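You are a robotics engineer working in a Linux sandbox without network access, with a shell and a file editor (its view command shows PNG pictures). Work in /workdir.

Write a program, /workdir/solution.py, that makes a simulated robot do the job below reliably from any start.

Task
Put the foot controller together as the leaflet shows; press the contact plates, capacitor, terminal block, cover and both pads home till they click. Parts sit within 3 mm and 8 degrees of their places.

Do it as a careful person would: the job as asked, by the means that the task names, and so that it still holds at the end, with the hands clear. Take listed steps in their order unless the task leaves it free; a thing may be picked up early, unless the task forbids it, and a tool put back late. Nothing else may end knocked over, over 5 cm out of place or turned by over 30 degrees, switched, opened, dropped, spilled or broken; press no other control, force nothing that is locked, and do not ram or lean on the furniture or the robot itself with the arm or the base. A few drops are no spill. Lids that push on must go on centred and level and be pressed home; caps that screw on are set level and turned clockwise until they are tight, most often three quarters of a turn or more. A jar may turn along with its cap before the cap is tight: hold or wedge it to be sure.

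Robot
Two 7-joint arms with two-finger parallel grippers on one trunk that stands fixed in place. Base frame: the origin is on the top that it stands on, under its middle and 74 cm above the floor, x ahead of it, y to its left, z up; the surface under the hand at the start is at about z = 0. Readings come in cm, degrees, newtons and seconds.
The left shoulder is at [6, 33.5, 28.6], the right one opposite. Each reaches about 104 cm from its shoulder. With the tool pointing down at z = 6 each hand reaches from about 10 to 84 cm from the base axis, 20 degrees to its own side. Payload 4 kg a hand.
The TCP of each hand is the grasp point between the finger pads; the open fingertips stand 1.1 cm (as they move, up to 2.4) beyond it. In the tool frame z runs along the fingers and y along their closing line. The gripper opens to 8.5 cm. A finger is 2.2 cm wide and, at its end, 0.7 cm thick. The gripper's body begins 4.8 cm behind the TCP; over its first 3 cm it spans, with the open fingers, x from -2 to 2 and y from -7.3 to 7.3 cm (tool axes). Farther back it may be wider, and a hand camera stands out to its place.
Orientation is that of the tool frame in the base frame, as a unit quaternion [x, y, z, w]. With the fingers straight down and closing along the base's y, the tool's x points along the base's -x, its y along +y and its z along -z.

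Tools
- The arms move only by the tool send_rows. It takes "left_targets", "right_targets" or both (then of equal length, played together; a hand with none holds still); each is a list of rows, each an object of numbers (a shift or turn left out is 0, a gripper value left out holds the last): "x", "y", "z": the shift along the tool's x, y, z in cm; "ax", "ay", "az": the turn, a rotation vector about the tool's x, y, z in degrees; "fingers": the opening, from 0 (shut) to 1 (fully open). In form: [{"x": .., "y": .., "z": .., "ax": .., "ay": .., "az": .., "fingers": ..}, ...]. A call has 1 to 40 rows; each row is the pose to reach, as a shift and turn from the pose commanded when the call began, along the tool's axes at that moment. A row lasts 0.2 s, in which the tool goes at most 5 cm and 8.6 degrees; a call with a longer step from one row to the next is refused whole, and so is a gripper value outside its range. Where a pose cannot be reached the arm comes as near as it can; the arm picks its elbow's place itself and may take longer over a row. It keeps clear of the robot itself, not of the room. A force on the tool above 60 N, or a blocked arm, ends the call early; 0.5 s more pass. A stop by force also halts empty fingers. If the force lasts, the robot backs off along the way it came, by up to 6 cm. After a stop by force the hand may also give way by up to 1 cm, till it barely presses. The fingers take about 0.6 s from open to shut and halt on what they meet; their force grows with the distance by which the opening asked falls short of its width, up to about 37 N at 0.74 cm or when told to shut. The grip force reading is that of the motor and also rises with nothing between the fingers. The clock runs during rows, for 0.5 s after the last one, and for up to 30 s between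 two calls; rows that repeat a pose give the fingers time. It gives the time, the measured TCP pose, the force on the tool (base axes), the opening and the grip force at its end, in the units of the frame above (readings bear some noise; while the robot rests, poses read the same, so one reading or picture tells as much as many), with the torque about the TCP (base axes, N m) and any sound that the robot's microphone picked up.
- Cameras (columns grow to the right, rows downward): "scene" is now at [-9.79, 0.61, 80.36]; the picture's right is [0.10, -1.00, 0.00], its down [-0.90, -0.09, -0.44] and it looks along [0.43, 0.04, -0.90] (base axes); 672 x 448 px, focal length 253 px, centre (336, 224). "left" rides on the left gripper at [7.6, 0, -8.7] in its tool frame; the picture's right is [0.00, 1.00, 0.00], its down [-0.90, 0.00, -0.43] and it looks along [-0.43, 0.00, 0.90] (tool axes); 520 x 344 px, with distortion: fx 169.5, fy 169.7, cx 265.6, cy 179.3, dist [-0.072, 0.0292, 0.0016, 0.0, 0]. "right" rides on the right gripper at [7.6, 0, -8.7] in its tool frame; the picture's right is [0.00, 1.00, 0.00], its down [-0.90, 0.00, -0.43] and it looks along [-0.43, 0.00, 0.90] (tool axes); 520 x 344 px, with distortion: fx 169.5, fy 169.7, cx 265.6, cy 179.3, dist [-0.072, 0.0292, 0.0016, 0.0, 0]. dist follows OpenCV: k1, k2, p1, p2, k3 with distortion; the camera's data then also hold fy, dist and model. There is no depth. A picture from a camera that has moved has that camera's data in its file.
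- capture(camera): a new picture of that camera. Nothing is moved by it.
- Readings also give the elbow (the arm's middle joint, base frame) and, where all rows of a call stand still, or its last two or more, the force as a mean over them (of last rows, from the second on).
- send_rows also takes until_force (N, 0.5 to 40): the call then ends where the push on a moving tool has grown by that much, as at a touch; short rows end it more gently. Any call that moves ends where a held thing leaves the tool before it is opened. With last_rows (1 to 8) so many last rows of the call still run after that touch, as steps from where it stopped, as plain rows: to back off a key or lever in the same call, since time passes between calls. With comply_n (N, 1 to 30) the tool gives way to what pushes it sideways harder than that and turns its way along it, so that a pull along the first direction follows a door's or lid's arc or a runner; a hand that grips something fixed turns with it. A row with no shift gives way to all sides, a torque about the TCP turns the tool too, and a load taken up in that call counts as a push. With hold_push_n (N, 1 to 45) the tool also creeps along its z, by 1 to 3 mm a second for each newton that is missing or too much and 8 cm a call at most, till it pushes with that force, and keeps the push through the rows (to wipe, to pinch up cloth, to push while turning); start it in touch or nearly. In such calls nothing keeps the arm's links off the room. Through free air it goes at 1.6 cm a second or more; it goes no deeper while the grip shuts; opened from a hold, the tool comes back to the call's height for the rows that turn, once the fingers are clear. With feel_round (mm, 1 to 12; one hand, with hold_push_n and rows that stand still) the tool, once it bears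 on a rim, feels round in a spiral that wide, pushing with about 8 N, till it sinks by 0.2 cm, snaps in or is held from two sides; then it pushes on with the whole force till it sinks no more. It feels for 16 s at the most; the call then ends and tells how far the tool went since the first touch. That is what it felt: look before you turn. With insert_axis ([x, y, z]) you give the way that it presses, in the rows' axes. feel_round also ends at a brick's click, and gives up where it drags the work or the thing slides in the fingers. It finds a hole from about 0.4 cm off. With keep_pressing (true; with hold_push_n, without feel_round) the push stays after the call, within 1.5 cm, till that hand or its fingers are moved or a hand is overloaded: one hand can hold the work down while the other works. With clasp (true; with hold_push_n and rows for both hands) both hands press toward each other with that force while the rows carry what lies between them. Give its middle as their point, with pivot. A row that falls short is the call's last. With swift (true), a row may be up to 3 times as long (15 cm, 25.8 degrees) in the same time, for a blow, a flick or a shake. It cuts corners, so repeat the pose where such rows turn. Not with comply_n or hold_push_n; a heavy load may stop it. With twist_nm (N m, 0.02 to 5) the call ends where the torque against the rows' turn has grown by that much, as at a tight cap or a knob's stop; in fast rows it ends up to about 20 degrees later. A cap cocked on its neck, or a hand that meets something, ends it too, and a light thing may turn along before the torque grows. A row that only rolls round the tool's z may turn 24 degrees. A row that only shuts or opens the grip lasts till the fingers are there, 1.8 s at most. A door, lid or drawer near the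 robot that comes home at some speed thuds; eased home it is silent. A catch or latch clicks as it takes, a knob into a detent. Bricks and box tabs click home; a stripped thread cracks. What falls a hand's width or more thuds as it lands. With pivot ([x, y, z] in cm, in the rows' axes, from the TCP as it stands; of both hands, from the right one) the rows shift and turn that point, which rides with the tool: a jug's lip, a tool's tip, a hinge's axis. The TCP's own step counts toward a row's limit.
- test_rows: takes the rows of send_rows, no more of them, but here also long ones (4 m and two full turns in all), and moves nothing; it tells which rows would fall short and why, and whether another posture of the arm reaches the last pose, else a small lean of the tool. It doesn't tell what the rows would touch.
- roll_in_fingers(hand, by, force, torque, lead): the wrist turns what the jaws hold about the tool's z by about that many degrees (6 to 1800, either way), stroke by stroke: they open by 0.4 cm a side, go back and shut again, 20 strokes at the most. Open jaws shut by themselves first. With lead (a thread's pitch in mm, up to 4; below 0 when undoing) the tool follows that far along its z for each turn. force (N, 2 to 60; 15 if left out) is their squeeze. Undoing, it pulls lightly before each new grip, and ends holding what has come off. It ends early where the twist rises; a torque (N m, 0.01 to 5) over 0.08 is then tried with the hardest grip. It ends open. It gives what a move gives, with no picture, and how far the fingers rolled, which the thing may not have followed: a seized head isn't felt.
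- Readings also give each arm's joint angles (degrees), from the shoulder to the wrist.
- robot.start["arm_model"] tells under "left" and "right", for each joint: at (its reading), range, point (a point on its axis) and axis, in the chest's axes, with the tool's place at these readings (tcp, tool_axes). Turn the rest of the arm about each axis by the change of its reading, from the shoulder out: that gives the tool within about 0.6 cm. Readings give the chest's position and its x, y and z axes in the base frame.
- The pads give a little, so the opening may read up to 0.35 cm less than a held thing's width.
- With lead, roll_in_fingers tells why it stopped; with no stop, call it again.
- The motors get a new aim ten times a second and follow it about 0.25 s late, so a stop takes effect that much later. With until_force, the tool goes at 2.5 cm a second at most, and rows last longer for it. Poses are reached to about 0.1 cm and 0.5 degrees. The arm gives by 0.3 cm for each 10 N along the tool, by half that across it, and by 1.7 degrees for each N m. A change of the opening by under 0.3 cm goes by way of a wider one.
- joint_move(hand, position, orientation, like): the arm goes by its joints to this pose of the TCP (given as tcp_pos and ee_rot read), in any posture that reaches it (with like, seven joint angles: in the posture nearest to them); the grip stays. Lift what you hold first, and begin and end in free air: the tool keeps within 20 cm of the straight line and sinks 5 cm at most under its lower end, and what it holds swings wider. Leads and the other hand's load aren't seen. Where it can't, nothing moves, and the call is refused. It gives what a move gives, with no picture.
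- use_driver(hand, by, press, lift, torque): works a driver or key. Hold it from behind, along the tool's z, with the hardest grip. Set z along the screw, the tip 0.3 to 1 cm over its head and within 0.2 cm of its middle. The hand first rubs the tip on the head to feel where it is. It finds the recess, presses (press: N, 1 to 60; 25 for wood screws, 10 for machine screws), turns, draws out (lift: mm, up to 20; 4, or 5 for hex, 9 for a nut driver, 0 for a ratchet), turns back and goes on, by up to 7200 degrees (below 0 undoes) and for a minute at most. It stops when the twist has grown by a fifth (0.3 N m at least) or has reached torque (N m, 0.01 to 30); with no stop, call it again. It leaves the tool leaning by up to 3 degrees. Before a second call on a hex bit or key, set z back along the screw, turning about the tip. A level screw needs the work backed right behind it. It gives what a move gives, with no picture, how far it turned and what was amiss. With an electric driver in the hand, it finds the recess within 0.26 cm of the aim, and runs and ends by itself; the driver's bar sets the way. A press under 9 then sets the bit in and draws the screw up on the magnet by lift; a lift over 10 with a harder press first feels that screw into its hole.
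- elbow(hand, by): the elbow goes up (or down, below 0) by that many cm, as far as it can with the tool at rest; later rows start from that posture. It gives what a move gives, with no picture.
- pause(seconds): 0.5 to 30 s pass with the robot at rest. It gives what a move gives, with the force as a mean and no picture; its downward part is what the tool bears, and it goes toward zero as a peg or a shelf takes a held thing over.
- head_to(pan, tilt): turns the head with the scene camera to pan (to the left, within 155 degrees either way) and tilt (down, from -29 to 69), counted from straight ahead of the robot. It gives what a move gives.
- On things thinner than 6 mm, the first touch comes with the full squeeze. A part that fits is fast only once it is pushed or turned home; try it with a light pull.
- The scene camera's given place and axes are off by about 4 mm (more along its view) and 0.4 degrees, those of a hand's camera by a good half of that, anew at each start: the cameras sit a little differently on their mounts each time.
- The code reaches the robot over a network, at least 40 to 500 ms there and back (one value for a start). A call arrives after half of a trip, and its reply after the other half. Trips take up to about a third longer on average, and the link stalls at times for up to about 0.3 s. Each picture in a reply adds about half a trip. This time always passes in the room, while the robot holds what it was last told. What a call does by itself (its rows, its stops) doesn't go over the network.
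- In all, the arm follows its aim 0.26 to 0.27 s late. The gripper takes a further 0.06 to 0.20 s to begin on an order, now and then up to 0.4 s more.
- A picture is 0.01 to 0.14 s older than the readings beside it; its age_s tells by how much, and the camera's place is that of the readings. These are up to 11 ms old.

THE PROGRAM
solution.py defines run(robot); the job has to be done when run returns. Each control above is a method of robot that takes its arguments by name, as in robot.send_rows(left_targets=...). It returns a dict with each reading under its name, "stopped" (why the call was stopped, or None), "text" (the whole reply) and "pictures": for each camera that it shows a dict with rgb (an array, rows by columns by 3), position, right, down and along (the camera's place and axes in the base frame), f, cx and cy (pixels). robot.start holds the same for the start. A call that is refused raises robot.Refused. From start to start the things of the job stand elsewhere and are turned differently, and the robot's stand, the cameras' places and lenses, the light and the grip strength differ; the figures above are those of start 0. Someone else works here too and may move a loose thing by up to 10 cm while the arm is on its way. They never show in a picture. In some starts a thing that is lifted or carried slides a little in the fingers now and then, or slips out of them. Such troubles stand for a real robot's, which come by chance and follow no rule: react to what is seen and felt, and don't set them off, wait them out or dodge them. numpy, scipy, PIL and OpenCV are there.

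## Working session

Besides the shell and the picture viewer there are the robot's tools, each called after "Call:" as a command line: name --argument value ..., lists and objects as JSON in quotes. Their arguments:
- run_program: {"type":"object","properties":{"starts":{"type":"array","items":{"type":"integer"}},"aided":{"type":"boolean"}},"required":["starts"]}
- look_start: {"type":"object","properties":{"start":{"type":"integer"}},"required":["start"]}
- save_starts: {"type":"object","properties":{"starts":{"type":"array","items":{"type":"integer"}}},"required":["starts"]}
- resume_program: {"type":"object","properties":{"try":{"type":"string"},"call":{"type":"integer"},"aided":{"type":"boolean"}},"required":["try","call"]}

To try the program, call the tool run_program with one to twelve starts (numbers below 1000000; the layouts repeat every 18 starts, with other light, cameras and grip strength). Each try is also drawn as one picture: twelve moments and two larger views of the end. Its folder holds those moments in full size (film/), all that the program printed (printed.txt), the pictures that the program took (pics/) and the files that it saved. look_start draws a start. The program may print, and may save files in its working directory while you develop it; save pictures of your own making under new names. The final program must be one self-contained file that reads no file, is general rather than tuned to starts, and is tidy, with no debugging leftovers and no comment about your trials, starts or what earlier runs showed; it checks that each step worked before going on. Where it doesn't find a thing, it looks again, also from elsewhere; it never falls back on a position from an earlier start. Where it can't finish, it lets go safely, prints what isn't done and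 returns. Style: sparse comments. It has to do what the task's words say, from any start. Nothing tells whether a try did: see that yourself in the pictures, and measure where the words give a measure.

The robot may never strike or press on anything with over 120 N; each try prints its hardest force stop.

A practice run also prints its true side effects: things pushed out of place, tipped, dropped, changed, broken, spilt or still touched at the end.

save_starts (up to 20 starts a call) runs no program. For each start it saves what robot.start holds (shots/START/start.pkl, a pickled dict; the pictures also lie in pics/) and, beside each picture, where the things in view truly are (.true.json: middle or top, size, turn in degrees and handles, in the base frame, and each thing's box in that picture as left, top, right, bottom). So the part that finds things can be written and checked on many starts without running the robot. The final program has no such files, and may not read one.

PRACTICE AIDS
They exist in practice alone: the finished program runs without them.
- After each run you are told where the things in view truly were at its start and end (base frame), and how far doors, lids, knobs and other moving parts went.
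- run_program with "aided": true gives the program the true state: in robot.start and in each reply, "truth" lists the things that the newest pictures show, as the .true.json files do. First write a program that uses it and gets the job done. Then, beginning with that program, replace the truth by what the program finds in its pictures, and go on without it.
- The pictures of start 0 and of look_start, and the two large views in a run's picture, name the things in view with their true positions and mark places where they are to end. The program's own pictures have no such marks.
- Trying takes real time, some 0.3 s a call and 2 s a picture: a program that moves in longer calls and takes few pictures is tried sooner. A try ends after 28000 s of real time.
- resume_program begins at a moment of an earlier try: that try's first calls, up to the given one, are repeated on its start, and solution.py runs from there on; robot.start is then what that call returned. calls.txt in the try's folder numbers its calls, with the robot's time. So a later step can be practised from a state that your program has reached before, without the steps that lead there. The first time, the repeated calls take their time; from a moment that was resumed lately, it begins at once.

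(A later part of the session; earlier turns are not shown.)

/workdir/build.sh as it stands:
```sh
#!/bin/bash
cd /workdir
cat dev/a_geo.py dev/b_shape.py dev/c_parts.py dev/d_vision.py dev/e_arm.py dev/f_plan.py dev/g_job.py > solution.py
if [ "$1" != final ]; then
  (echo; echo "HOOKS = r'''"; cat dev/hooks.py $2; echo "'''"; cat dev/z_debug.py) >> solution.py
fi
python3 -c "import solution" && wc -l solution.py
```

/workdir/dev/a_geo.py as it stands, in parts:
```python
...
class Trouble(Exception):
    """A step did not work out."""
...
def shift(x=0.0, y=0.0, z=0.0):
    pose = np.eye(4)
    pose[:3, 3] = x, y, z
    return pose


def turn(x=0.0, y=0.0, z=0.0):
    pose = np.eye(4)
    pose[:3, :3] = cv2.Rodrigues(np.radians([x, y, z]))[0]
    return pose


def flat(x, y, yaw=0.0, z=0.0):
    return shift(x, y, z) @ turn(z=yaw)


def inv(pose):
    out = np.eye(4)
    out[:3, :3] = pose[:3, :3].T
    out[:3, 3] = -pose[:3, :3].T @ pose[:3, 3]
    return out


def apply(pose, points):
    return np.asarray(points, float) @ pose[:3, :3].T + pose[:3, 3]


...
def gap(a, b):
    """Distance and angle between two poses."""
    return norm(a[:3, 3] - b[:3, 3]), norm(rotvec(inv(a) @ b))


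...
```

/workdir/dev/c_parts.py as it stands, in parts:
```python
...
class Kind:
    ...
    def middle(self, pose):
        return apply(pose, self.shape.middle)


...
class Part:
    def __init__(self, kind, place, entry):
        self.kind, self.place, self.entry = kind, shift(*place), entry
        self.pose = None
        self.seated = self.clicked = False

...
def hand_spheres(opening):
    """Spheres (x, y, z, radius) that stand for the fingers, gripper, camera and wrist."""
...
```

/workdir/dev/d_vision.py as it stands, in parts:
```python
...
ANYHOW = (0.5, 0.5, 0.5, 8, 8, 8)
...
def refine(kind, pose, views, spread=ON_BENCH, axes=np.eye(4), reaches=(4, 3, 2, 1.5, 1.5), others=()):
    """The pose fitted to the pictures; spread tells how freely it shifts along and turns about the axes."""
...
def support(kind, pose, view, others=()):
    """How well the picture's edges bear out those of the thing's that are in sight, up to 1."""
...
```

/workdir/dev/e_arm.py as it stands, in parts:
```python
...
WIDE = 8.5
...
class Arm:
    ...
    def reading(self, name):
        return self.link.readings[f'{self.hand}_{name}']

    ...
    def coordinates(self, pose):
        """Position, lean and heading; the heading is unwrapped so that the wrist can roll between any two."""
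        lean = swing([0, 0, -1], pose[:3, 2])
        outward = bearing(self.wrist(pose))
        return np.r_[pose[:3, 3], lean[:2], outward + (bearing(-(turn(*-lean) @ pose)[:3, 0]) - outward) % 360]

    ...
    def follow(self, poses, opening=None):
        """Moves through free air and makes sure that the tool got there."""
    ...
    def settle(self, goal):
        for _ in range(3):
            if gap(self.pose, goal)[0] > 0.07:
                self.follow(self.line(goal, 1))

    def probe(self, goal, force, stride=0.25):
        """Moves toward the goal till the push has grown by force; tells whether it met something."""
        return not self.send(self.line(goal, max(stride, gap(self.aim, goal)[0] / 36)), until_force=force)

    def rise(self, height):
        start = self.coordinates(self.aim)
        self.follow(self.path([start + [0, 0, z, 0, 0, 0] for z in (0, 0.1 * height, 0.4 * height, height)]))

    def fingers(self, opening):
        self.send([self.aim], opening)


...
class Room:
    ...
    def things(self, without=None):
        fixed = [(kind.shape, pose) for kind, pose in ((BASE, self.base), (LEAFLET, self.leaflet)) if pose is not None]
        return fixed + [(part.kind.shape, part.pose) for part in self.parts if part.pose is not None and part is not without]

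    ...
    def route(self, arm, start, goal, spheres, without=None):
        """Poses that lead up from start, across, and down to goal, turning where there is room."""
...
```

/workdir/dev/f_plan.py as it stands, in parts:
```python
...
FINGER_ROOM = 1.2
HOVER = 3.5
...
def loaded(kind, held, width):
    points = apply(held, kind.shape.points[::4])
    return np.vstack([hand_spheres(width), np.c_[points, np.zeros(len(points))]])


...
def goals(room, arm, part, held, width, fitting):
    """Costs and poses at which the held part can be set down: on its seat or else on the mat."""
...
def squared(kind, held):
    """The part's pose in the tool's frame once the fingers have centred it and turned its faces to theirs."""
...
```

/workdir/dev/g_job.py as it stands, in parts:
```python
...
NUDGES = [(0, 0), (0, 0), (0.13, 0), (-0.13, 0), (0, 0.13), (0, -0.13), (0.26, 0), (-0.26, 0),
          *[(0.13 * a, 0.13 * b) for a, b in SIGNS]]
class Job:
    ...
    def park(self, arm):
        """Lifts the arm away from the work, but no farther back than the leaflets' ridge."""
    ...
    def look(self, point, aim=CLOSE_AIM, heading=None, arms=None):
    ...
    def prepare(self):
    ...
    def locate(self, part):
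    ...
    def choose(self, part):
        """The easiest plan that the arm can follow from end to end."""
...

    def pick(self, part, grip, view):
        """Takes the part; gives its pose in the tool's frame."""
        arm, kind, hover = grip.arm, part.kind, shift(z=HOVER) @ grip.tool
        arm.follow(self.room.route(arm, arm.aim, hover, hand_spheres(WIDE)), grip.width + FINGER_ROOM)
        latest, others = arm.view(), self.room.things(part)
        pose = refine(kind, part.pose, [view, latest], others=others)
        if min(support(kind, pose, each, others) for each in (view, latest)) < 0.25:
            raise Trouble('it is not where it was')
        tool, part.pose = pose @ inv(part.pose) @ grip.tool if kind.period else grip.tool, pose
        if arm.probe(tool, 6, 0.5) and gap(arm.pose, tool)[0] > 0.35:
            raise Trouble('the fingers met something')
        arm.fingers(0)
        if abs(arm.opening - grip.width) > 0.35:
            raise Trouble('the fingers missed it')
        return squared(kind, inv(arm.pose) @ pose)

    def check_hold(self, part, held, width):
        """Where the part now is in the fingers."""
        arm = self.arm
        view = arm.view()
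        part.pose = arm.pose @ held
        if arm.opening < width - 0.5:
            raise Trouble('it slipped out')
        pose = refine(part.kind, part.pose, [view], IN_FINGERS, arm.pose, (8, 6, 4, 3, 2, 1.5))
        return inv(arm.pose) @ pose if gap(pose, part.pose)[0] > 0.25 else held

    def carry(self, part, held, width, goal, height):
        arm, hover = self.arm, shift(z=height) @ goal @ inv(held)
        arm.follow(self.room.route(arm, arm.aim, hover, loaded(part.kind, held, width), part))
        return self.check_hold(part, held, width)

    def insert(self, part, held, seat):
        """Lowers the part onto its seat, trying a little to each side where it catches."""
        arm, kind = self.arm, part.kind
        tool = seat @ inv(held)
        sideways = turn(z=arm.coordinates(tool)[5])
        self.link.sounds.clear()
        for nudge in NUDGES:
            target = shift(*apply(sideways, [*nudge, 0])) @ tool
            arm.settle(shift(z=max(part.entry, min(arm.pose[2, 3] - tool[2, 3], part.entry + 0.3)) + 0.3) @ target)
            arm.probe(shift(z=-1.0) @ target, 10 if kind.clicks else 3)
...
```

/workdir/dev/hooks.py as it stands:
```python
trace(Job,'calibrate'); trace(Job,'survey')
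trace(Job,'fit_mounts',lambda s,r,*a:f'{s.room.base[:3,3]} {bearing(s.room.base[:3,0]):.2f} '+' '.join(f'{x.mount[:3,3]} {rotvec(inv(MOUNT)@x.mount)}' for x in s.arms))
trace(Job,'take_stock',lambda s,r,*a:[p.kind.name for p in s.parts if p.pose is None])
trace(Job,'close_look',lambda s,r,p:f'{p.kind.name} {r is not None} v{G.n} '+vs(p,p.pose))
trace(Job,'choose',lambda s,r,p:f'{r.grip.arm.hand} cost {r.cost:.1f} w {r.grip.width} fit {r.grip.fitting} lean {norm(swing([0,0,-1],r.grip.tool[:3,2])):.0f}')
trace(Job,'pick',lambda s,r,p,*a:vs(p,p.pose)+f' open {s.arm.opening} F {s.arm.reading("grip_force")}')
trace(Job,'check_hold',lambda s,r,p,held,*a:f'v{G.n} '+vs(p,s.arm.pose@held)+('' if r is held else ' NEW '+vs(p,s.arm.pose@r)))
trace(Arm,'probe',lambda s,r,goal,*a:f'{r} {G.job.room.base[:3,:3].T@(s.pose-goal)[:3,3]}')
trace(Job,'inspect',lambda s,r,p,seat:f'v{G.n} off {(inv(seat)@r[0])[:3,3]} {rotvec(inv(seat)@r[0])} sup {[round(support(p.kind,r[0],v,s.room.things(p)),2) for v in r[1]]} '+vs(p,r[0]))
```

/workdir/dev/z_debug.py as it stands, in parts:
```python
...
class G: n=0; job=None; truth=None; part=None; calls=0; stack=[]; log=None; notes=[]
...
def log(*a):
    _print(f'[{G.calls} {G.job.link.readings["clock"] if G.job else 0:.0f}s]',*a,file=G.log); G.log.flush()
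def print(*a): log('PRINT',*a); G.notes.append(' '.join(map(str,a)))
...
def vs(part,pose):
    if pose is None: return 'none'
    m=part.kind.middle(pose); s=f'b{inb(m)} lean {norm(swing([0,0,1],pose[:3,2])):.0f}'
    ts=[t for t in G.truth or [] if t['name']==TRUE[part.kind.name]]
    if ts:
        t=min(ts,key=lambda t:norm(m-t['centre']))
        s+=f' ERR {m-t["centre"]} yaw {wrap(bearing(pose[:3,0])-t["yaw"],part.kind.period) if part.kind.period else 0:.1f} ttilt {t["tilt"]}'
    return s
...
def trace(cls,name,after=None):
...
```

```bash
cd /workdir && cut -c1-250 runs/011_start0/log.txt
```

```text
[24 36s] fit_mounts [26.4  11.99  0.  ] -89.82 [ 7.6  0.  -8.7] [0. 0. 0.] [ 7.74  0.09 -8.8 ] [-0.08  0.2  -0.15]
[50 62s] fit_mounts [26.4  11.99  0.  ] -89.97 [ 7.6  0.  -8.7] [0. 0. 0.] [ 7.73  0.09 -8.81] [-0.04  0.17 -0.03]
[50 62s] take_stock []
[56 82s] close_look porcelain block True v13 b[ -4.18 -10.21   1.27] lean 0 ERR [-0.02 -0.04 -0.03] yaw 0.1 ttilt 0
[57 82s] choose right cost 0.4 w 4.5 fit True lean 0
[61 88s] probe False [ 0.01 -0.01  0.06]
[62 90s] pick b[ -4.19 -10.22   1.27] lean 0 ERR [-0.02 -0.03 -0.03] yaw 0.2 ttilt 0 open 4.46 F 37.3
[65 92s] check_hold v15 b[ -4.25 -10.23   4.68] lean 0 ERR [ 0.07  0.03 -0.02] yaw 0.3 ttilt 0
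[69 97s] check_hold v16 b[-3.49 -0.12  3.92] lean 0 ERR [-0.03 -0.03  0.02] yaw -0.2 ttilt 0
[73 102s] probe True [0.03 0.06 1.01]
[83 110s] inspect v18 off [-0.02 -0.04 -0.11] [ 0.24 -0.4  -0.03] sup [0.7, 0.79] b[-3.17  0.05  1.86] lean 0 ERR [ 0.04  0.05 -0.14] yaw 0.0 ttilt 0
[109 151s] fit_mounts [26.4 12.   0. ] -90.02 [ 7.66  0.17 -8.67] [0.28 0.06 0.31] [ 7.73  0.09 -8.81] [-0.04  0.16 -0.02]
[113 156s] close_look carbon rod True v24 b[-23.48   9.95   1.4 ] lean 0 ERR [-0.04 -0.03 -0.  ] yaw -0.1 ttilt 9
[114 156s] choose left cost 5.9 w 5.6 fit True lean 0
[118 164s] probe False [ 0.04  0.07 -0.04]
[119 166s] pick b[-23.49   9.96   1.4 ] lean 0 ERR [-0.03 -0.02 -0.  ] yaw 0.0 ttilt 9 open 5.59 F 37.2
[122 169s] check_hold v26 b[-23.47   9.93   4.9 ] lean 0 ERR [ 0.04 -0.04  0.  ] yaw 0.2 ttilt 9
[126 176s] check_hold v27 b[-3.08  1.3   4.76] lean 0 ERR [-0.   -0.03 -0.04] yaw 0.1 ttilt 9
[130 181s] probe True [-0.05 -0.02  1.39]
[140 190s] inspect v29 off [-0.13  0.1   0.06] [ 2.94 -2.82 -0.98] sup [0.81, 0.87] b[-3.36  1.36  1.96] lean 4 ERR [-0.04  0.06  0.06] yaw -1.1 ttilt 11
[146 201s] close_look carbon rod True v30 b[-23.48   5.01   1.4 ] lean 0 ERR [ 0.02 -0.03 -0.  ] yaw 0.1 ttilt 9
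[147 201s] choose left cost 7.6 w 5.6 fit True lean 16
[152 211s] probe False [-0.03 -0.05 -0.11]
[153 213s] pick b[-23.48   5.02   1.4 ] lean 0 ERR [ 0.03 -0.02 -0.  ] yaw 0.0 ttilt 9 open 5.61 F 36.4
[156 215s] check_hold v32 b[-23.41   5.04   4.9 ] lean 0 ERR [ 0.05  0.01 -0.  ] yaw 0.2 ttilt 9 NEW b[-23.41   4.67   4.59] lean 1 ERR [-0.32  0.01 -0.31] yaw 0.2 ttilt 9
[160 221s] check_hold v33 b[-3.46 -1.12  4.89] lean 0 ERR [-0.32 -0.04 -0.31] yaw -0.2 ttilt 8
[164 226s] probe True [ 0.05 -0.08  1.26]
[174 234s] inspect v35 off [-0.04  0.01  0.07] [-0.03 -5.34 -1.07] sup [0.55, 0.91] b[-3.1  -1.3   1.96] lean 5 ERR [-0.1  -0.    0.06] yaw -1.1 ttilt 36
[185 255s] close_look contact plate True v36 b[-11.96   7.94   1.09] lean 0 ERR [ 0.05 -0.14 -0.01] yaw -0.8 ttilt 0
[186 255s] choose right cost 0.4 w 3.8 fit True lean 0
[190 260s] probe False [-0.05 -0.04 -0.24]
[191 262s] pick b[-12.13   7.96   1.09] lean 0 ERR [ 0.07  0.02 -0.01] yaw -0.1 ttilt 0 open 3.78 F 36.7
[195 265s] check_hold v38 b[-11.99   7.97   4.54] lean 0 ERR [-0.03 -0.01 -0.06] yaw -0.1 ttilt 1
[198 269s] check_hold v39 b[-6.59 -0.12  5.16] lean 0 ERR [-0.02 -0.01 -0.04] yaw 0.0 ttilt 1
[201 273s] probe True [-0.04  0.05  1.6 ]
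[204 277s]   HEARD snap ['probe']
[204 277s] probe True [-0.06  0.02  0.99]
[214 286s] inspect v41 off [-0.04 -0.09 -0.07] [-1.61  3.69  1.46] sup [0.79, 0.66] b[-6.63  0.05  2.32] lean 4 ERR [ 0.06  0.02 -0.08] yaw 1.4 ttilt 0
[218 289s] close_look contact plate True v42 b[7.74 7.91 1.09] lean 0 ERR [-0.1  -0.04 -0.01] yaw -0.8 ttilt 0
[219 289s] choose right cost 1.4 w 3.8 fit True lean 0
[223 295s] probe False [-0.05 -0.02 -0.12]
[224 297s] pick b[7.64 7.98 1.09] lean 0 ERR [-0.02  0.05 -0.01] yaw 0.9 ttilt 0 open 3.8 F 36.8
[227 299s] check_hold v44 b[7.78 7.94 4.79] lean 0 ERR [ 0.03  0.01 -0.01] yaw 0.7 ttilt 1
[231 304s] check_hold v45 b[ 0.38 -0.01  4.93] lean 0 ERR [-0.01  0.02  0.03] yaw 0.1 ttilt 1 NEW b[ 0.08 -0.01  5.12] lean 4 ERR [-0.01  0.31  0.22] yaw 0.1 ttilt 1
[234 308s] probe True [-0.02  0.11  1.98]
[237 311s] probe True [-0.02 -0.1   1.96]
[240 315s] probe True [-0.03  0.07  1.97]
[244 319s] probe True [-0.03  0.05  1.93]
[246 322s] probe True [-0.04  0.04  1.96]
[248 325s] probe True [-0.03  0.01  1.95]
[252 329s] probe True [-0.01 -0.02  2.01]
[255 332s] probe True [0.   0.06 1.91]
[258 336s] probe True [-0.07  0.03  1.93]
[262 342s] probe True [-0.07 -0.06  1.92]
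[264 344s] probe True [-0.03  0.02  1.96]
[268 349s] probe True [-0.11 -0.02  1.97]
[268 349s] Traceback (most recent call last):
  File "solution.py", line 1196, in run
    try: _run(robot)
         ~~~~^^^^^^^
  File "solution.py", line 1129, in run
    Job(robot).assemble()
    ~~~~~~~~~~~~~~~~~~~^^
  File "solution.py", line 1124, in assemble
    self.fit(part)
    ~~~~~~~~^^^^^^
  File "solution.py", line 1110, in fit
    self.insert(part, held, goal)
    ~~~~~~~~~~~^^^^^^^^^^^^^^^^^^
  File "solution.py", line 1088, in insert
    raise Trouble('it does not go in')
<run_path>.Trouble: it does not go in
```

```bash
cd /workdir && python3 - <<'EOF'
s=open('/workdir/dev/g_job.py').read()
i=s.index("    def pick(self")
s=s[:i]+'''    def pick(self, part, grip, view):
        arm, kind, hover = grip.arm, part.kind, shift(z=HOVER) @ grip.tool
        arm.follow(self.room.route(arm, arm.aim, hover, hand_spheres(WIDE)), grip.width + FINGER_ROOM)
        latest, others = arm.view(), self.room.things(part)
        pose = refine(kind, part.pose, [view, latest], others=others)
        if min(support(kind, pose, each, others) for each in (view, latest)) < 0.25:
            raise Trouble('it is not where it was')
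        tool, part.pose = pose @ inv(part.pose) @ grip.tool if kind.period else grip.tool, pose
        if arm.probe(tool, 6, 0.5) and gap(arm.pose, tool)[0] > 0.35:
            raise Trouble('the fingers met something')
        arm.fingers(0)
        if abs(arm.opening - grip.width) > 0.35:
            raise Trouble('the fingers missed it')
        part.held, part.width = squared(kind, inv(arm.pose) @ pose), grip.width
        arm.rise(HOVER)
        self.check_hold(part)

    def check_hold(self, part):
        """Where the part now is in the fingers."""
        arm = self.arm
        view = arm.view()
        part.pose = arm.pose @ part.held
        if arm.opening < part.width - 0.5:
            part.held, part.pose = None, flat(*part.pose[:2, 3])
            raise Trouble('it slipped out')

    def carry(self, part, goal, height):
        arm, hover = self.arm, shift(z=height) @ goal @ inv(part.held)
        arm.follow(self.room.route(arm, arm.aim, hover, loaded(part.kind, part.held, part.width), part))
        self.check_hold(part)

    def insert(self, part, seat):
        """Lowers the part onto its seat, trying a little to each side where it catches."""
        arm, kind = self.arm, part.kind
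        tool = seat @ inv(part.held)
        sideways = turn(z=arm.coordinates(tool)[5])
        self.link.sounds.clear()
        for nudge in NUDGES:
            target = shift(*apply(sideways, [*nudge, 0])) @ tool
            arm.settle(shift(z=part.entry + 0.4) @ target)
            arm.probe(shift(z=-1.0) @ target, 10 if kind.clicks else 3)
            part.pose = arm.pose @ part.held
            part.clicked = 'snap' in self.link.sounds
            if part.clicked or part.pose[2, 3] - seat[2, 3] < part.entry / 2 and not kind.clicks:
                return
        raise Trouble('it does not go in')

    def set_down(self, part, goal):
        self.carry(part, goal, 2)
        self.arm.probe(shift(z=-1) @ goal @ inv(part.held), 3)
        part.pose = goal
        self.release(part)

    def release(self, part):
        part.held = None
        self.arm.fingers(self.arm.opening + 0.8)
        self.arm.rise(HOVER + 1)

    def inspect(self, part, seat):
        """Tells from two sides whether the part sits in its place."""
        kind, others = part.kind, self.room.things(part)
        part.pose = seat
        views = [self.look(kind.middle(seat), aim, arms=[(self.arm, 0)]) for aim in ((1, 0, 6), (10, 0, 6))]
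        pose = refine(kind, seat, views, ANYHOW, others=others)
        return pose, views

    def fit(self, part):
        view = self.locate(part)
        _, grip, goal = self.choose(part)
        self.pick(part, grip, view)
        if grip.fitting:
            self.carry(part, goal, part.entry + 1.5)
            self.insert(part, goal)
            self.release(part)
            self.inspect(part, goal)
            part.seated = True
        else:
            self.set_down(part, goal)

    def let_go(self, part):
        """Frees the hand: what it holds is set down on the mat."""
        if part.held is not None:
            self.arm.rise(HOVER)
            for _, goal in goals(self.room, self.arm, part, part.held, part.width, False)[:1]:
                return self.set_down(part, goal)
        self.release(part)

    def assemble(self):
        self.prepare()
        for part in self.parts:
            for _ in range(3):
                if not part.done:
                    try:
                        self.fit(part)
                    except Trouble as trouble:
                        print(f'The {part.kind.name}: {trouble}.')
                        try:
                            self.let_go(part)
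                        except Trouble as trouble:
                            print(f'The {part.kind.name}: {trouble}.')
        self.park(self.arm)


def run(robot):
    Job(robot).assemble()
'''
open('/workdir/dev/g_job.py','w').write(s)
s=open('/workdir/dev/c_parts.py').read()
s=s.replace("        self.pose = None\n","        self.pose = self.held = self.width = None\n")
open('/workdir/dev/c_parts.py','w').write(s)
s=open('/workdir/dev/hooks.py').read()
s=s.replace("""lambda s,r,p,held,*a:f'v{G.n} '+vs(p,s.arm.pose@held)+('' if r is held else ' NEW '+vs(p,s.arm.pose@r)))""","""lambda s,r,p:f'v{G.n} '+vs(p,p.pose)+f' open {s.arm.opening} F {s.arm.reading("grip_force")}')""")
s=s.replace("""trace(Job,'pick',lambda s,r,p,*a:vs(p,p.pose)+f' open {s.arm.opening} F {s.arm.reading("grip_force")}')""","trace(Job,'pick'); trace(Job,'carry'); trace(Job,'insert'); trace(Job,'release')")
open('/workdir/dev/hooks.py','w').write(s)
EOF
cat > dev/h_slip.py <<'EOF'
_fing=Arm.fingers
def fing(self,o):
    _fing(self,o)
    if o==0: G.stack.append('shut'); self.view(); G.stack.pop()
Arm.fingers=fing
EOF
./build.sh dbg dev/h_slip.py
```

```text
1221 solution.py
```

Call:
run_program --starts '[1,2,3,4,5,6]' --aided true

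```text
start 1: the program ran to its end; ended at 1113 s after 799 calls; force stops 0; side effects: none; picture: runs/012_start1/film.png
truly, at the start (base frame, cm): porcelain block middle [41.6, 26.7, 1.3], turned 14.0 degrees; carbon rod middle [31.4, 35.5, 1.4], turned -90.0 degrees; carbon rod middle [36.4, 35.5, 1.4], turned -90.0 degrees; porcelain plate middle [42.8, 35.3, 0.4], turned -87.0 degrees; return spring middle [12.7, 2.6, 1.1], turned 132.0 degrees; plunger middle [32.1, 25.1, 1.7], turned 61.0 degrees; contact plate middle [13.3, 15.3, 1.1], turned -55.0 degrees; contact plate middle [20.3, 33.8, 1.1], turned -75.0 degrees; capacitor middle [33.7, -17.6, 1.0], turned 123.0 degrees; terminal block middle [44.6, 19.5, 0.9], turned -28.0 degrees; controller cover middle [18.5, -12.7, 2.0], turned 176.0 degrees; toe pad middle [20.4, -2.0, 0.6], turned 108.0 degrees; heel pad middle [35.0, -5.9, 0.6], turned -14.0 degrees; controller leaflet middle [59.1, 4.0, 13.3], turned -85.0 degrees; controller base middle [26.4, 12.0, 1.3], turned -90.0 degrees; armature middle [39.9, -28.1, 6.7], turned -90.0 degrees
truly, at the end (base frame, cm): return spring middle [12.7, 2.6, 1.1], turned 132.0 degrees; plunger middle [26.4, 7.2, 2.8], turned 125.0 degrees; controller cover middle [26.4, 12.0, 3.1], turned -90.0 degrees; toe pad middle [38.3, 4.0, 0.6], turned 49.0 degrees; heel pad middle [26.4, 13.5, 4.9], turned 90.0 degrees; folded blue t-shirt middle [23.6, 53.5, 3.1], turned -89.0 degrees; folded blue t-shirt middle [23.9, 53.9, 1.0], turned -91.0 degrees; top end bell middle [24.9, -70.0, 2.5], turned -90.0 degrees; red sock middle [27.1, 76.2, 0.7], its own corners (two of the hem, then the upper outer ends) [[13.7, 88.8, 1.5], [22.5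, 69.3, 0.3], [44.6, 67.9, 0.8], [44.5, 75.4, 1.3]], the middle of its top edge [25.3, 78.5, 0.5], 100% lying open; bronze bush middle [31.9, -43.5, 0.9], turned -90.0 degrees; red sock middle [27.1, 76.3, 0.2], its own corners (two of the hem, then the upper outer ends) [[13.6, 89.1, 0.5], [22.5, 69.3, 0.1], [44.7, 67.9, 0.2], [44.6, 75.6, 0.2]], the middle of its top edge [25.2, 78.6, 0.1], 100% lying open; thrust collar middle [37.4, -50.0, 0.4], turned -90.0 degrees; studded end bell middle [22.4, -38.5, 6.0], turned -90.0 degrees; stud sleeve middle [39.9, -41.1, 4.5], turned -90.0 degrees; bronze bush middle [31.9, -38.0, 0.9], turned -90.0 degrees; stud sleeve middle [39.9, -35.3, 4.5], turned -90.0 degrees
done 11 cpu 72 | The spring: no hand can look there. | The spring: no hand can look there. | The spring: no hand can look there. | The toe pad: it does not go in. | The toe pad: it does not go in. | The toe pad: it does not go in.

start 2: the program ran to its end; ended at 603 s after 482 calls; force stops 0; side effects: none; picture: runs/012_start2/film.png
truly, at the start (base frame, cm): porcelain block middle [11.3, 20.5, 1.3], turned 93.0 degrees; carbon rod middle [31.4, 35.5, 1.4], turned -90.0 degrees; carbon rod middle [36.4, 35.5, 1.4], turned -90.0 degrees; porcelain plate middle [16.2, 10.8, 0.4], turned -23.0 degrees; return spring middle [40.0, 15.5, 1.1], turned 93.0 degrees; plunger middle [44.7, -9.7, 1.7], turned 150.0 degrees; contact plate middle [37.5, -3.4, 1.1], turned 108.0 degrees; contact plate middle [35.3, 15.4, 1.1], turned 61.0 degrees; capacitor middle [8.7, 5.3, 1.0], turned -166.0 degrees; terminal block middle [34.6, 23.6, 0.9], turned -120.0 degrees; controller cover middle [24.3, -13.7, 2.0], turned 20.0 degrees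; toe pad middle [44.5, 7.5, 0.6], turned 137.0 degrees; heel pad middle [36.6, 9.3, 0.6], turned 172.0 degrees; controller leaflet middle [60.0, 9.3, 13.3], turned -90.0 degrees; controller base middle [26.4, 12.0, 1.3], turned -90.0 degrees; folded blue t-shirt middle [23.6, 53.5, 3.1], turned -89.0 degrees
truly, at the end (base frame, cm): porcelain block middle [26.4, 15.2, 2.0], turned 90.0 degrees; carbon rod middle [25.1, 15.3, 1.9], turned -90.0 degrees; carbon rod middle [27.7, 15.3, 1.9], turned 90.0 degrees; porcelain plate middle [26.4, 15.3, 2.9], turned -90.0 degrees; plunger middle [26.4, 7.2, 3.2], turned 121.0 degrees; contact plate middle [26.4, 18.6, 2.4], turned 90.0 degrees; contact plate middle [26.4, 11.8, 2.4], turned 89.0 degrees; capacitor middle [29.3, 7.2, 1.7], turned -90.0 degrees; controller cover middle [26.4, 12.0, 3.1], turned -90.0 degrees; toe pad middle [26.4, 7.2, 4.7], turned 91.0 degrees; heel pad middle [26.4, 13.5, 4.9], turned -90.0 degrees; folded blue t-shirt middle [23.6, 53.5, 3.1], turned -89.0 degrees; folded blue t-shirt middle [23.9, 53.9, 1.0], turned -91.0 degrees; top end bell middle [24.9, -70.0, 2.5], turned -90.0 degrees; red sock middle [27.1, 76.2, 0.7], its own corners (two of the hem, then the upper outer ends) [[13.8, 88.8, 1.5], [22.6, 69.3, 0.3], [44.6, 67.9, 0.8], [44.6, 75.4, 1.3]], the middle of its top edge [25.3, 78.4, 0.5], 100% lying open; bronze bush middle [31.9, -43.5, 0.9], turned -90.0 degrees
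done 13 cpu 48 |

start 3: the program ran to its end; ended at 1402 s after 1045 calls; force stops 0; side effects: mo rear was pushed out of place; picture: runs/012_start3/film.png
truly, at the start (base frame, cm): porcelain block middle [52.4, 60.4, 1.3], turned 37.0 degrees; carbon rod middle [75.6, 52.4, 1.4], turned -135.0 degrees; carbon rod middle [79.1, 48.9, 1.4], turned -135.0 degrees; porcelain plate middle [79.8, 37.3, 0.4], turned -71.0 degrees; return spring middle [33.9, 42.9, 1.1], turned -112.0 degrees; plunger middle [71.5, 39.7, 1.7], turned 143.0 degrees; contact plate middle [66.1, 51.7, 1.1], turned -53.0 degrees; contact plate middle [71.8, 45.3, 1.1], turned 34.0 degrees; capacitor middle [60.8, 53.2, 1.0], turned -59.0 degrees; terminal block middle [75.4, 31.7, 0.9], turned -91.0 degrees; controller cover middle [36.8, 27.5, 2.0], turned -44.0 degrees; toe pad middle [41.3, 45.3, 0.6], turned 100.0 degrees; heel pad middle [53.4, 23.5, 0.6], turned -3.0 degrees; armature middle [36.6, 1.4, 6.7], turned -135.0 degrees; stud sleeve middle [31.5, -3.7, 4.5], turned -135.0 degrees; stud sleeve middle [27.4, -7.8, 4.5], turned -135.0 degrees
truly, at the end (base frame, cm): porcelain plate middle [79.8, 37.3, 0.4], turned -71.0 degrees; controller cover middle [55.4, 39.3, 3.1], turned -135.0 degrees; toe pad middle [52.0, 35.9, 4.7], turned 86.0 degrees; heel pad middle [56.5, 40.4, 4.9], turned 45.0 degrees; motor leaflet middle [31.7, -31.0, 13.3], turned -135.0 degrees; field ring middle [25.7, 14.6, 2.6], turned -135.0 degrees; studded end bell middle [18.9, 8.1, 6.0], turned 176.0 degrees; stud sleeve middle [31.5, -3.7, 4.5], turned -135.0 degrees; armature middle [36.6, 1.4, 6.7], turned -135.0 degrees; stud sleeve middle [27.4, -7.8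, 4.5], turned -135.0 degrees; bronze bush middle [24.0, 0.1, 0.9], turned -135.0 degrees; oil ring middle [28.4, 4.5, 0.4], turned -135.0 degrees; bronze bush middle [20.1, -3.8, 0.9], turned -135.0 degrees; oil ring middle [33.2, 9.3, 0.4], turned -135.0 degrees; thrust collar middle [19.4, -12.3, 0.4], turned -135.0 degrees
done 12 cpu 215 | The contact plate: the left arm was held up. | The contact plate: the left arm was held up. | The porcelain plate: it is nowhere to be seen. | The porcelain plate: it is nowhere to be seen. | The porcelain plate: it is nowhere to be seen. | The spring: it is not where it was. | The cover: it slipped out. | The cover: the left arm was held up. | The cover: it slipped out.

start 4: the program ran to its end; ended at 1675 s after 1137 calls; force stops 0; side effects: none; picture: runs/012_start4/film.png
truly, at the start (base frame, cm): porcelain block middle [44.9, 47.6, 1.3], turned -151.0 degrees; carbon rod middle [75.6, 52.4, 1.4], turned -135.0 degrees; carbon rod middle [79.1, 48.9, 1.4], turned -135.0 degrees; porcelain plate middle [63.3, 54.4, 0.4], turned -134.0 degrees; return spring middle [63.1, 27.0, 1.1], turned 54.0 degrees; plunger middle [48.9, -1.5, 1.7], turned -130.0 degrees; contact plate middle [59.4, 63.2, 1.1], turned 110.0 degrees; contact plate middle [54.7, 19.6, 1.1], turned 32.0 degrees; capacitor middle [66.1, 34.3, 1.0], turned 108.0 degrees; terminal block middle [50.4, 7.5, 0.9], turned 117.0 degrees; controller cover middle [39.5, 27.2, 2.0], turned 129.0 degrees; toe pad middle [43.8, 4.9, 0.6], turned -50.0 degrees; heel pad middle [72.9, 39.2, 0.6], turned -51.0 degrees; armature middle [36.6, 1.4, 6.7], turned -135.0 degrees; stud sleeve middle [31.5, -3.7, 4.5], turned -135.0 degrees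; oil ring middle [33.2, 9.3, 0.4], turned -135.0 degrees
truly, at the end (base frame, cm): porcelain block middle [57.7, 41.5, 2.0], turned -135.0 degrees; carbon rod middle [58.6, 40.6, 1.9], turned 45.0 degrees; carbon rod middle [56.8, 42.5, 1.9], turned -135.0 degrees; porcelain plate middle [57.7, 41.6, 2.9], turned -135.0 degrees; plunger middle [52.0, 35.9, 3.2], turned 172.0 degrees; contact plate middle [54.7, 19.6, 1.1], turned 32.0 degrees; capacitor middle [54.1, 33.8, 1.7], turned 45.0 degrees; terminal block middle [50.0, 37.9, 1.6], turned 46.0 degrees; controller cover middle [39.5, 27.2, 2.0], turned 129.0 degrees; toe pad middle [52.0, 35.9, 4.7], turned -64.0 degrees; heel pad middle [52.6, 54.3, 0.6], turned 30.0 degrees; motor leaflet middle [31.7, -31.0, 13.3], turned -135.0 degrees; field ring middle [25.7, 14.6, 2.6], turned -135.0 degrees; studded end bell middle [17.3, 7.6, 6.0], turned -113.0 degrees; stud sleeve middle [31.5, -3.7, 4.5], turned -135.0 degrees; armature middle [36.6, 1.4, 6.7], turned -135.0 degrees
done 10 cpu 214 | The contact plate: it is nowhere to be seen. | The contact plate: it is nowhere to be seen. | The contact plate: it is nowhere to be seen. | The cover: it is nowhere to be seen. | The cover: it is nowhere to be seen. | The cover: it is nowhere to be seen. | The heel pad: it does not go in. | The heel pad: it does not go in. | The heel pad: it does not go in.

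start 5: the program ran to its end; ended at 1121 s after 897 calls; force stops 0; side effects: none; picture: runs/012_start5/film.png
truly, at the start (base frame, cm): porcelain block middle [60.8, 27.5, 1.3], turned 172.0 degrees; carbon rod middle [75.6, 52.4, 1.4], turned -135.0 degrees; carbon rod middle [79.1, 48.9, 1.4], turned -135.0 degrees; porcelain plate middle [87.5, 47.8, 0.4], turned -89.0 degrees; return spring middle [44.5, 26.5, 1.1], turned -156.0 degrees; plunger middle [45.4, 4.6, 1.7], turned 145.0 degrees; contact plate middle [59.1, 57.4, 1.1], turned 39.0 degrees; contact plate middle [77.9, 40.5, 1.1], turned -97.0 degrees; capacitor middle [70.5, 40.8, 1.0], turned -70.0 degrees; terminal block middle [45.9, 19.8, 0.9], turned 148.0 degrees; controller cover middle [34.5, 36.5, 2.0], turned -58.0 degrees; toe pad middle [37.7, 17.8, 0.6], turned -154.0 degrees; heel pad middle [51.3, 24.6, 0.6], turned -175.0 degrees; armature middle [36.6, 1.4, 6.7], turned -135.0 degrees; stud sleeve middle [31.5, -3.7, 4.5], turned -135.0 degrees; oil ring middle [33.2, 9.3, 0.4], turned -135.0 degrees
truly, at the end (base frame, cm): porcelain plate middle [87.5, 47.8, 0.4], turned -89.0 degrees; return spring middle [38.9, 24.2, 1.1], turned -169.0 degrees; plunger middle [52.2, 36.0, 2.8], turned 105.0 degrees; controller cover middle [55.5, 39.3, 3.1], turned -135.0 degrees; toe pad middle [48.3, 46.2, 0.6], turned -40.0 degrees; heel pad middle [56.5, 40.4, 4.9], turned -135.0 degrees; motor leaflet middle [31.7, -31.0, 13.3], turned -135.0 degrees; field ring middle [25.7, 14.6, 2.6], turned -135.0 degrees; studded end bell middle [16.9, 6.4, 6.0], turned -135.0 degrees; stud sleeve middle [31.5, -3.7, 4.5], turned -135.0 degrees; armature middle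 [36.6, 1.4, 6.7], turned -135.0 degrees; stud sleeve middle [27.4, -7.8, 4.5], turned -135.0 degrees; bronze bush middle [24.0, 0.1, 0.9], turned -135.0 degrees; oil ring middle [28.4, 4.5, 0.4], turned -135.0 degrees; bronze bush middle [20.1, -3.8, 0.9], turned -135.0 degrees; oil ring middle [33.2, 9.3, 0.4], turned -135.0 degrees
done 10 cpu 147 | The porcelain plate: it is nowhere to be seen. | The porcelain plate: it is nowhere to be seen. | The porcelain plate: it is nowhere to be seen. | The spring: it is not where it was. | The spring: it is not where it was. | The spring: it is not where it was. | The toe pad: it does not go in. | The toe pad: it does not go in. | The toe pad: it does not go in.

start 6: the program ran to its end; ended at 1113 s after 676 calls; force stops 0; side effects: none; picture: runs/012_start6/film.png
truly, at the start (base frame, cm): porcelain block middle [4.8, 18.9, 1.3], turned -93.0 degrees; carbon rod middle [31.4, 35.5, 1.4], turned -90.0 degrees; carbon rod middle [36.4, 35.5, 1.4], turned -90.0 degrees; porcelain plate middle [47.5, 34.5, 0.4], turned -111.0 degrees; return spring middle [41.1, 9.4, 1.1], turned -121.0 degrees; plunger middle [14.2, 5.5, 1.7], turned 98.0 degrees; contact plate middle [42.5, 28.6, 1.1], turned 1.0 degrees; contact plate middle [39.7, 20.7, 1.1], turned 53.0 degrees; capacitor middle [14.1, 20.6, 1.0], turned 99.0 degrees; terminal block middle [23.1, -4.6, 0.9], turned -11.0 degrees; controller cover middle [19.2, -11.9, 2.0], turned -178.0 degrees; toe pad middle [34.8, -2.5, 0.6], turned 152.0 degrees; heel pad middle [33.6, -9.2, 0.6], turned 175.0 degrees; controller leaflet middle [59.9, 6.0, 13.3], turned -95.0 degrees; controller base middle [26.4, 12.0, 1.3], turned -90.0 degrees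; armature middle [39.9, -28.1, 6.7], turned -90.0 degrees
truly, at the end (base frame, cm): return spring middle [41.1, 9.4, 1.1], turned -121.0 degrees; plunger middle [26.4, 7.0, 2.8], turned 154.0 degrees; controller cover middle [26.4, 12.0, 3.1], turned -90.0 degrees; toe pad middle [38.3, 4.9, 0.6], turned 119.0 degrees; heel pad middle [26.4, 13.5, 4.9], turned 90.0 degrees; folded blue t-shirt middle [23.6, 53.5, 3.1], turned -89.0 degrees; folded blue t-shirt middle [23.9, 53.9, 1.0], turned -91.0 degrees; top end bell middle [24.9, -70.0, 2.5], turned -90.0 degrees; red sock middle [27.1, 76.2, 0.7], its own corners (two of the hem, then the upper outer ends) [[13.7, 88.8, 1.5], [22.5, 69.3, 0.3], [44.6, 67.9, 0.8], [44.5, 75.4, 1.3]], the middle of its top edge [25.3, 78.5, 0.5], 100% lying open; bronze bush middle [31.9, -43.5, 0.9], turned -90.0 degrees; red sock middle [27.1, 76.3, 0.2], its own corners (two of the hem, then the upper outer ends) [[13.6, 89.1, 0.5], [22.5, 69.3, 0.1], [44.7, 67.9, 0.2], [44.6, 75.6, 0.2]], the middle of its top edge [25.2, 78.6, 0.1], 100% lying open; thrust collar middle [37.4, -50.0, 0.4], turned -90.0 degrees; studded end bell middle [22.4, -38.5, 6.0], turned -90.0 degrees; stud sleeve middle [39.9, -41.1, 4.5], turned -90.0 degrees; bronze bush middle [31.9, -38.0, 0.9], turned -90.0 degrees; stud sleeve middle [39.9, -35.3, 4.5], turned -90.0 degrees
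done 11 cpu 56 | The porcelain plate: it is not where it was. | The spring: no hand can look there. | The spring: no hand can look there. | The spring: no hand can look there. | The toe pad: it does not go in. | The toe pad: it does not go in. | The toe pad: it does not go in.
```

```bash
cd /workdir && cat > dev/slips.py <<'EOF'
import sys,re,glob,numpy as np
for f in sorted(glob.glob(f'runs/{sys.argv[1]}*/log.txt')):
    print(f); name=''
    for l in open(f):
        m=re.search(r'close_look (.*) (True|False)',l)
        if m: name=m[1]
        m=re.search(r'ERR \[(.*?)\] yaw (\S+) ttilt (\d+)',l)
        if 'check_hold' in l and (not m or np.abs(np.fromstring(m[1],sep=' ')).max()>.15 or (int(m[3])>3 and 'rod' not in name)): print('  ',name,l.strip()[:170])
        if ('HEARD' in l and 'snap' not in l) or 'slipped' in l or 'STOP' in l or 'EXTRA' in l: print('  ',name,l.strip()[:260])
EOF
python3 dev/slips.py 012; grep -h -E "take_stock|close_look.*False" runs/012_start{3,4,5}/log.txt | cut -c1-160 | awk 'NR<=40' | uniq -f2 | head -24
```

```text
runs/012_start1/log.txt
   terminal block [324 462s]   HEARD pop ['release']
   capacitor [356 500s]   HEARD pop ['release']
   toe pad [574 806s] check_hold v107 b[ 8.02 11.99  2.68] lean 0 ERR [-0.   -0.   -0.32] yaw 0.0 ttilt 4 open 3.49 F 34.4
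   toe pad [728 1008s] check_hold v133 b[ 7.98 11.96  2.38] lean 0 ERR [-0.03  0.04 -0.32] yaw 0.0 ttilt 4 open 3.51 F 34.1
   toe pad [793 1098s] check_hold v139 b[ 8.12 12.14  2.78] lean 0 ERR [ 0.05 -0.   -0.22] yaw 0.0 ttilt 1 open 3.48 F 33.7
runs/012_start2/log.txt
runs/012_start3/log.txt
   contact plate [242 346s]   STOP stopped in row 3 (left hand): the held thing left the tool; the commanded pose is now the measured one ['pick']
   contact plate [243 347s]   STOP stopped in row 1 (left hand): the held thing left the tool; the commanded pose is now the measured one []
   contact plate [298 410s]   HEARD pop ['release']
   terminal block [616 846s] check_hold v139 b[-8.73 19.46  4.37] lean 0 ERR [-0.02 -0.    0.17] yaw -0.2 ttilt 1 open 2.62 F 43.2
   terminal block [619 851s] check_hold v140 b[ 4.69 -2.93  3.46] lean 0 ERR [-0.04  0.05  0.26] yaw 0.3 ttilt 1 open 2.62 F 43.0
   cover [901 1226s] PRINT The cover: it slipped out.
   cover [919 1247s]   STOP stopped in row 8 (left hand): the held thing left the tool; the commanded pose is now the measured one ['carry']
   cover [923 1253s] PRINT The cover: it slipped out.
   heel pad [997 1339s] check_hold v224 b[12.5   9.85  4.03] lean 0 ERR [ 0.07 -0.02 -0.17] yaw -0.3 ttilt 0 open 3.28 F 42.9
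   toe pad [1028 1379s] check_hold v231 b[  5.79 -14.29   4.02] lean 0 ERR [ 0.05  0.   -0.18] yaw 0.0 ttilt 1 open 3.46 F 42.9
runs/012_start4/log.txt
   capacitor [523 789s]   HEARD pop ['release']
runs/012_start5/log.txt
   toe pad [758 939s] check_hold v158 b[ 0.13 -9.92  2.57] lean 0 ERR [ 0.04  0.04 -0.43] yaw 0.0 ttilt 5 open 3.46 F 21.7
   toe pad [776 960s] check_hold v162 b[-0.04 -9.97  4.04] lean 0 ERR [ 0.02 -0.01 -0.16] yaw 0.0 ttilt 0 open 3.48 F 21.9
   toe pad [823 1024s] check_hold v164 b[-0.03 -9.87  2.6 ] lean 0 ERR [-0.01  0.01 -0.2 ] yaw 0.0 ttilt 2 open 3.48 F 22.1
   toe pad [890 1106s] check_hold v170 b[ 0.11 -9.95  2.51] lean 0 ERR [ 0.03 -0.03 -0.29] yaw 0.0 ttilt 1 open 3.49 F 21.8
runs/012_start6/log.txt
   toe pad [537 882s] check_hold v103 b[ 7.08 12.13  2.58] lean 0 ERR [ 0.03  0.04 -0.22] yaw 0.0 ttilt 1 open 3.5 F 38.0
   toe pad [599 984s] check_hold v109 b[ 7.1  12.01  2.48] lean 0 ERR [ 0.01  0.02 -0.22] yaw 0.0 ttilt 0 open 3.5 F 37.8
   toe pad [667 1092s] check_hold v115 b[ 7.15 11.99  2.63] lean 0 ERR [-0.01  0.07 -0.17] yaw 0.0 ttilt 1 open 3.48 F 37.3
[48 68s] take_stock []
[148 207s] close_look contact plate False v34 b[-16.25  -1.36   1.09] lean 0 ERR [-0.12  0.04 -0.01] yaw -0.8 ttilt 0
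[172 234s] take_stock []
[178 253s] close_look contact plate False v41 b[-16.22  -1.23   1.09] lean 0 ERR [-0.06 -0.07 -0.01] yaw 1.8 ttilt 0
[228 306s] take_stock []
[312 425s] close_look porcelain plate False v71 b[47.88 26.09  0.4 ] lean 0 ERR [-39.77 -50.31   0.  ] yaw 27.1 ttilt 0
[339 459s] take_stock []
[348 481s] close_look porcelain plate False v79 b[-31.24 -14.85   0.4 ] lean 0 ERR [-12.76  34.59  -0.  ] yaw 25.9 ttilt 0
[396 532s] take_stock []
[402 556s] close_look porcelain plate False v92 b[-15.83  18.67   0.4 ] lean 0 ERR [ 0.04 -0.02 -0.  ] yaw 0.3 ttilt 0
[408 562s] close_look porcelain plate False v93 b[-15.83  18.67   0.4 ] lean 0 ERR [ 0.04 -0.02 -0.  ] yaw 0.3 ttilt 0
[436 594s] take_stock []
[442 609s] close_look porcelain plate False v100 b[-15.88  18.68   0.4 ] lean 0 ERR [0.08 0.01 0.  ] yaw 0.5 ttilt 0
[493 662s] take_stock []
[499 687s] close_look porcelain plate False v113 b[47.94 26.1   0.4 ] lean 0 ERR [-39.81 -50.36   0.  ] yaw 28.2 ttilt 0
[505 694s] close_look porcelain plate False v114 b[47.94 26.1   0.4 ] lean 0 ERR [-39.81 -50.36   0.  ] yaw 28.2 ttilt 0
[534 729s] take_stock []
[543 750s] close_look porcelain plate False v122 b[-31.31 -12.64   0.4 ] lean 0 ERR [-11.15  33.07   0.  ] yaw 25.8 ttilt 0
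[593 803s] take_stock []
[599 828s] close_look porcelain plate False v135 b[-15.88  18.68   0.4 ] lean 0 ERR [0.08 0.01 0.  ] yaw 0.3 ttilt 0
[679 927s] close_look spring False v152 b[54.44 -4.65  0.75] lean 90 ERR [-20.24 -38.82  -0.35] yaw 0.0 ttilt 0
[704 959s] take_stock []
[711 974s] close_look spring False v159 b[-30.24 -21.97   0.75] lean 90 ERR [27.4  33.31 -0.35] yaw 0.0 ttilt 0
[761 1024s] take_stock []
```

```bash
cd /workdir && awk -F'[][ ]' '($2>=228 && $2<=300)||($2>=890&&$2<=960)' runs/012_start3/log.txt | cut -c1-190; echo; grep -h -B4 -A1 pop runs/012_start{1,4}/log.txt | cut -c1-190; grep -h -A9 "close_look \(terminal\|capac\).*True" runs/012_start*/log.txt | grep -E "choose|pop" | cut -d' ' -f3- | tr '\n' ';'
```

```text
[228 306s] take_stock []
[233 334s] close_look contact plate True v54 b[-16.34  -1.3    1.09] lean 0 ERR [-0.02  0.07 -0.01] yaw 0.9 ttilt 0
[234 334s] choose left cost 1.9 w 3.8 fit True lean 0
[238 341s] probe False [ 0.05 -0.02  0.02]
[242 346s]   STOP stopped in row 3 (left hand): the held thing left the tool; the commanded pose is now the measured one ['pick']
[242 346s] PRINT The contact plate: the left arm was held up.
[243 347s]   STOP stopped in row 1 (left hand): the held thing left the tool; the commanded pose is now the measured one []
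[243 347s] PRINT The contact plate: the left arm was held up.
[247 350s] close_look contact plate True v57 b[-16.04  -1.19   1.09] lean 0 ERR [-0.05  0.08 -0.01] yaw 0.1 ttilt 0
[248 350s] choose left cost 1.5 w 3.8 fit True lean 0
[252 356s] probe False [ 0.07  0.   -0.18]
[258 362s] check_hold v60 b[-16.02  -1.13   4.69] lean 0 ERR [-0.02  0.02 -0.01] yaw 0.8 ttilt 0 open 3.82 F 43.0
[262 368s] check_hold v61 b[-6.63  0.06  5.02] lean 0 ERR [-0.03  0.04  0.02] yaw -0.2 ttilt 1 open 3.82 F 42.3
[265 373s]   HEARD snap ['probe']
[265 373s] probe True [ 0.08 -0.07  0.99]
[275 382s] inspect v63 off [ 0.06  0.02 -0.04] [ 1.87 -1.14  1.12] sup [0.73, 0.62] b[-6.56 -0.01  2.35] lean 2 ERR [ 0.07 -0.06 -0.05] yaw 1.1 ttilt 0
[279 386s] close_look contact plate True v64 b[-15.81   7.18   1.09] lean 0 ERR [-0.09  0.09 -0.01] yaw 3.1 ttilt 0
[280 386s] choose left cost 0.8 w 3.8 fit True lean 0
[284 393s] probe False [-0.01  0.07 -0.03]
[290 399s] check_hold v67 b[-15.95   7.26   4.46] lean 0 ERR [-0.04  0.03 -0.04] yaw 1.1 ttilt 0 open 3.81 F 42.6
[293 403s] check_hold v68 b[0.31 0.09 5.04] lean 0 ERR [-0.01  0.    0.04] yaw 1.9 ttilt 1 open 3.81 F 42.2
[297 409s]   HEARD snap ['probe']
[297 409s] probe True [-0.05  0.03  1.01]
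[298 410s]   HEARD pop ['release']
[890 1214s] close_look cover True v198 b[21.53 -4.85  1.98] lean 0 ERR [-0.01 -0.01 -0.02] yaw -0.3 ttilt 0
[891 1214s] choose left cost 0.7 w 2.6 fit True lean 0
[895 1220s] probe False [-0.02 -0.14 -0.16]
[901 1226s] PRINT The cover: it slipped out.
[907 1232s] close_look cover True v202 b[21.6  -4.68  1.98] lean 0 ERR [-0.04  0.03 -0.02] yaw -0.4 ttilt 0
[908 1232s] choose left cost 0.7 w 2.6 fit True lean 0
[912 1239s] probe False [ 0.04 -0.02 -0.08]
[918 1244s] check_hold v205 b[21.38 -4.6   5.54] lean 0 ERR [-0.03  0.03 -0.06] yaw -0.4 ttilt 0 open 2.59 F 43.1
[919 1247s]   STOP stopped in row 8 (left hand): the held thing left the tool; the commanded pose is now the measured one ['carry']
[919 1247s] PRINT The cover: the left arm was held up.
[923 1253s] PRINT The cover: it slipped out.
[927 1258s] close_look cover False v207 b[ -8.27 -19.87   1.98] lean 0 ERR [ 9.44 29.89 -0.02] yaw 59.0 ttilt 0
[952 1285s] take_stock []
[956 1294s] close_look cover True v214 b[19.54 -5.39  1.98] lean 0 ERR [ 0.02 -0.01 -0.02] yaw -0.4 ttilt 0
[957 1294s] choose left cost 0.6 w 2.6 fit True lean 0

[318 454s] probe True [-0.07 -0.09  1.09]
[321 458s] probe True [0.02 0.09 1.37]
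[323 460s]   HEARD snap ['probe']
[323 460s] probe True [-0.04  0.08  1.22]
[324 462s]   HEARD pop ['release']
[333 470s] inspect v66 off [0.04 0.31 0.04] [ 5.88 -1.52  0.68] sup [0.63, 0.57] b[ 4.78 -3.12  1.62] lean 6 ERR [-0.11  0.03 -0.08] yaw 0.7 ttilt 0
--
[348 488s] check_hold v70 b[29.57  7.28  4.36] lean 0 ERR [ 0.    0.04 -0.04] yaw -0.5 ttilt 0 open 2.6 F 34.9
[351 494s] check_hold v71 b[4.88 2.77 3.57] lean 0 ERR [-0.03  0.03 -0.03] yaw 0.4 ttilt 1 open 2.6 F 34.7
[355 499s]   HEARD snap ['probe']
[355 499s] probe True [0.02 0.01 1.04]
[356 500s]   HEARD pop ['release']
[365 509s] inspect v73 off [ 0.06 -0.05 -0.08] [-1.38 -1.87  0.54] sup [0.7, 0.71] b[4.77 2.93 1.6 ] lean 2 ERR [ 0.03  0.04 -0.1 ] yaw 0.6 ttilt 0
--
[517 778s] check_hold v121 b[-4.03 10.98  4.54] lean 0 ERR [-0.04 -0.03 -0.06] yaw 0.0 ttilt 0 open 2.6 F 26.5
[520 784s] check_hold v122 b[4.79 2.88 3.54] lean 0 ERR [ 0.   -0.03 -0.06] yaw 0.1 ttilt 0 open 2.6 F 26.9
[522 787s]   HEARD snap ['probe']
[522 787s] probe True [0.01 0.01 0.99]
[523 789s]   HEARD pop ['release']
[532 798s] inspect v124 off [-0.02 -0.23  0.04] [-6.7   0.43 -0.05] sup [0.57, 0.83] b[4.81 3.02 1.72] lean 7 ERR [ 0.08 -0.04  0.02] yaw -0.1 ttilt 0
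choose left cost 0.7 w 2.6 fit True lean 0;choose left cost 2.3 w 2.6 fit True lean 8;  HEARD pop ['release'];choose right cost 1.3 w 1.4 fit True lean 0;choose right cost 2.5 w 1.4 fit True lean 8;choose right cost 0.3 w 1.6 fit True lean 0;choose left cost 1.2 w 2.6 fit True lean 8;choose left cost 0.5 w 2.6 fit True lean 0;choose left cost 0.1 w 2.6 fit True lean 0;choose left cost 0.1 w 2.6 fit True lean 0;  HEARD pop ['release'];choose left cost 0.1 w 2.6 fit True lean 0;choose left cost 0.5 w 2.6 fit True lean 0;choose left cost 0.3 w 1.6 fit True lean 0;choose left cost 0.6 w 2.6 fit True lean 0;choose right cost 0.1 w 2.6 fit True lean 0;
```

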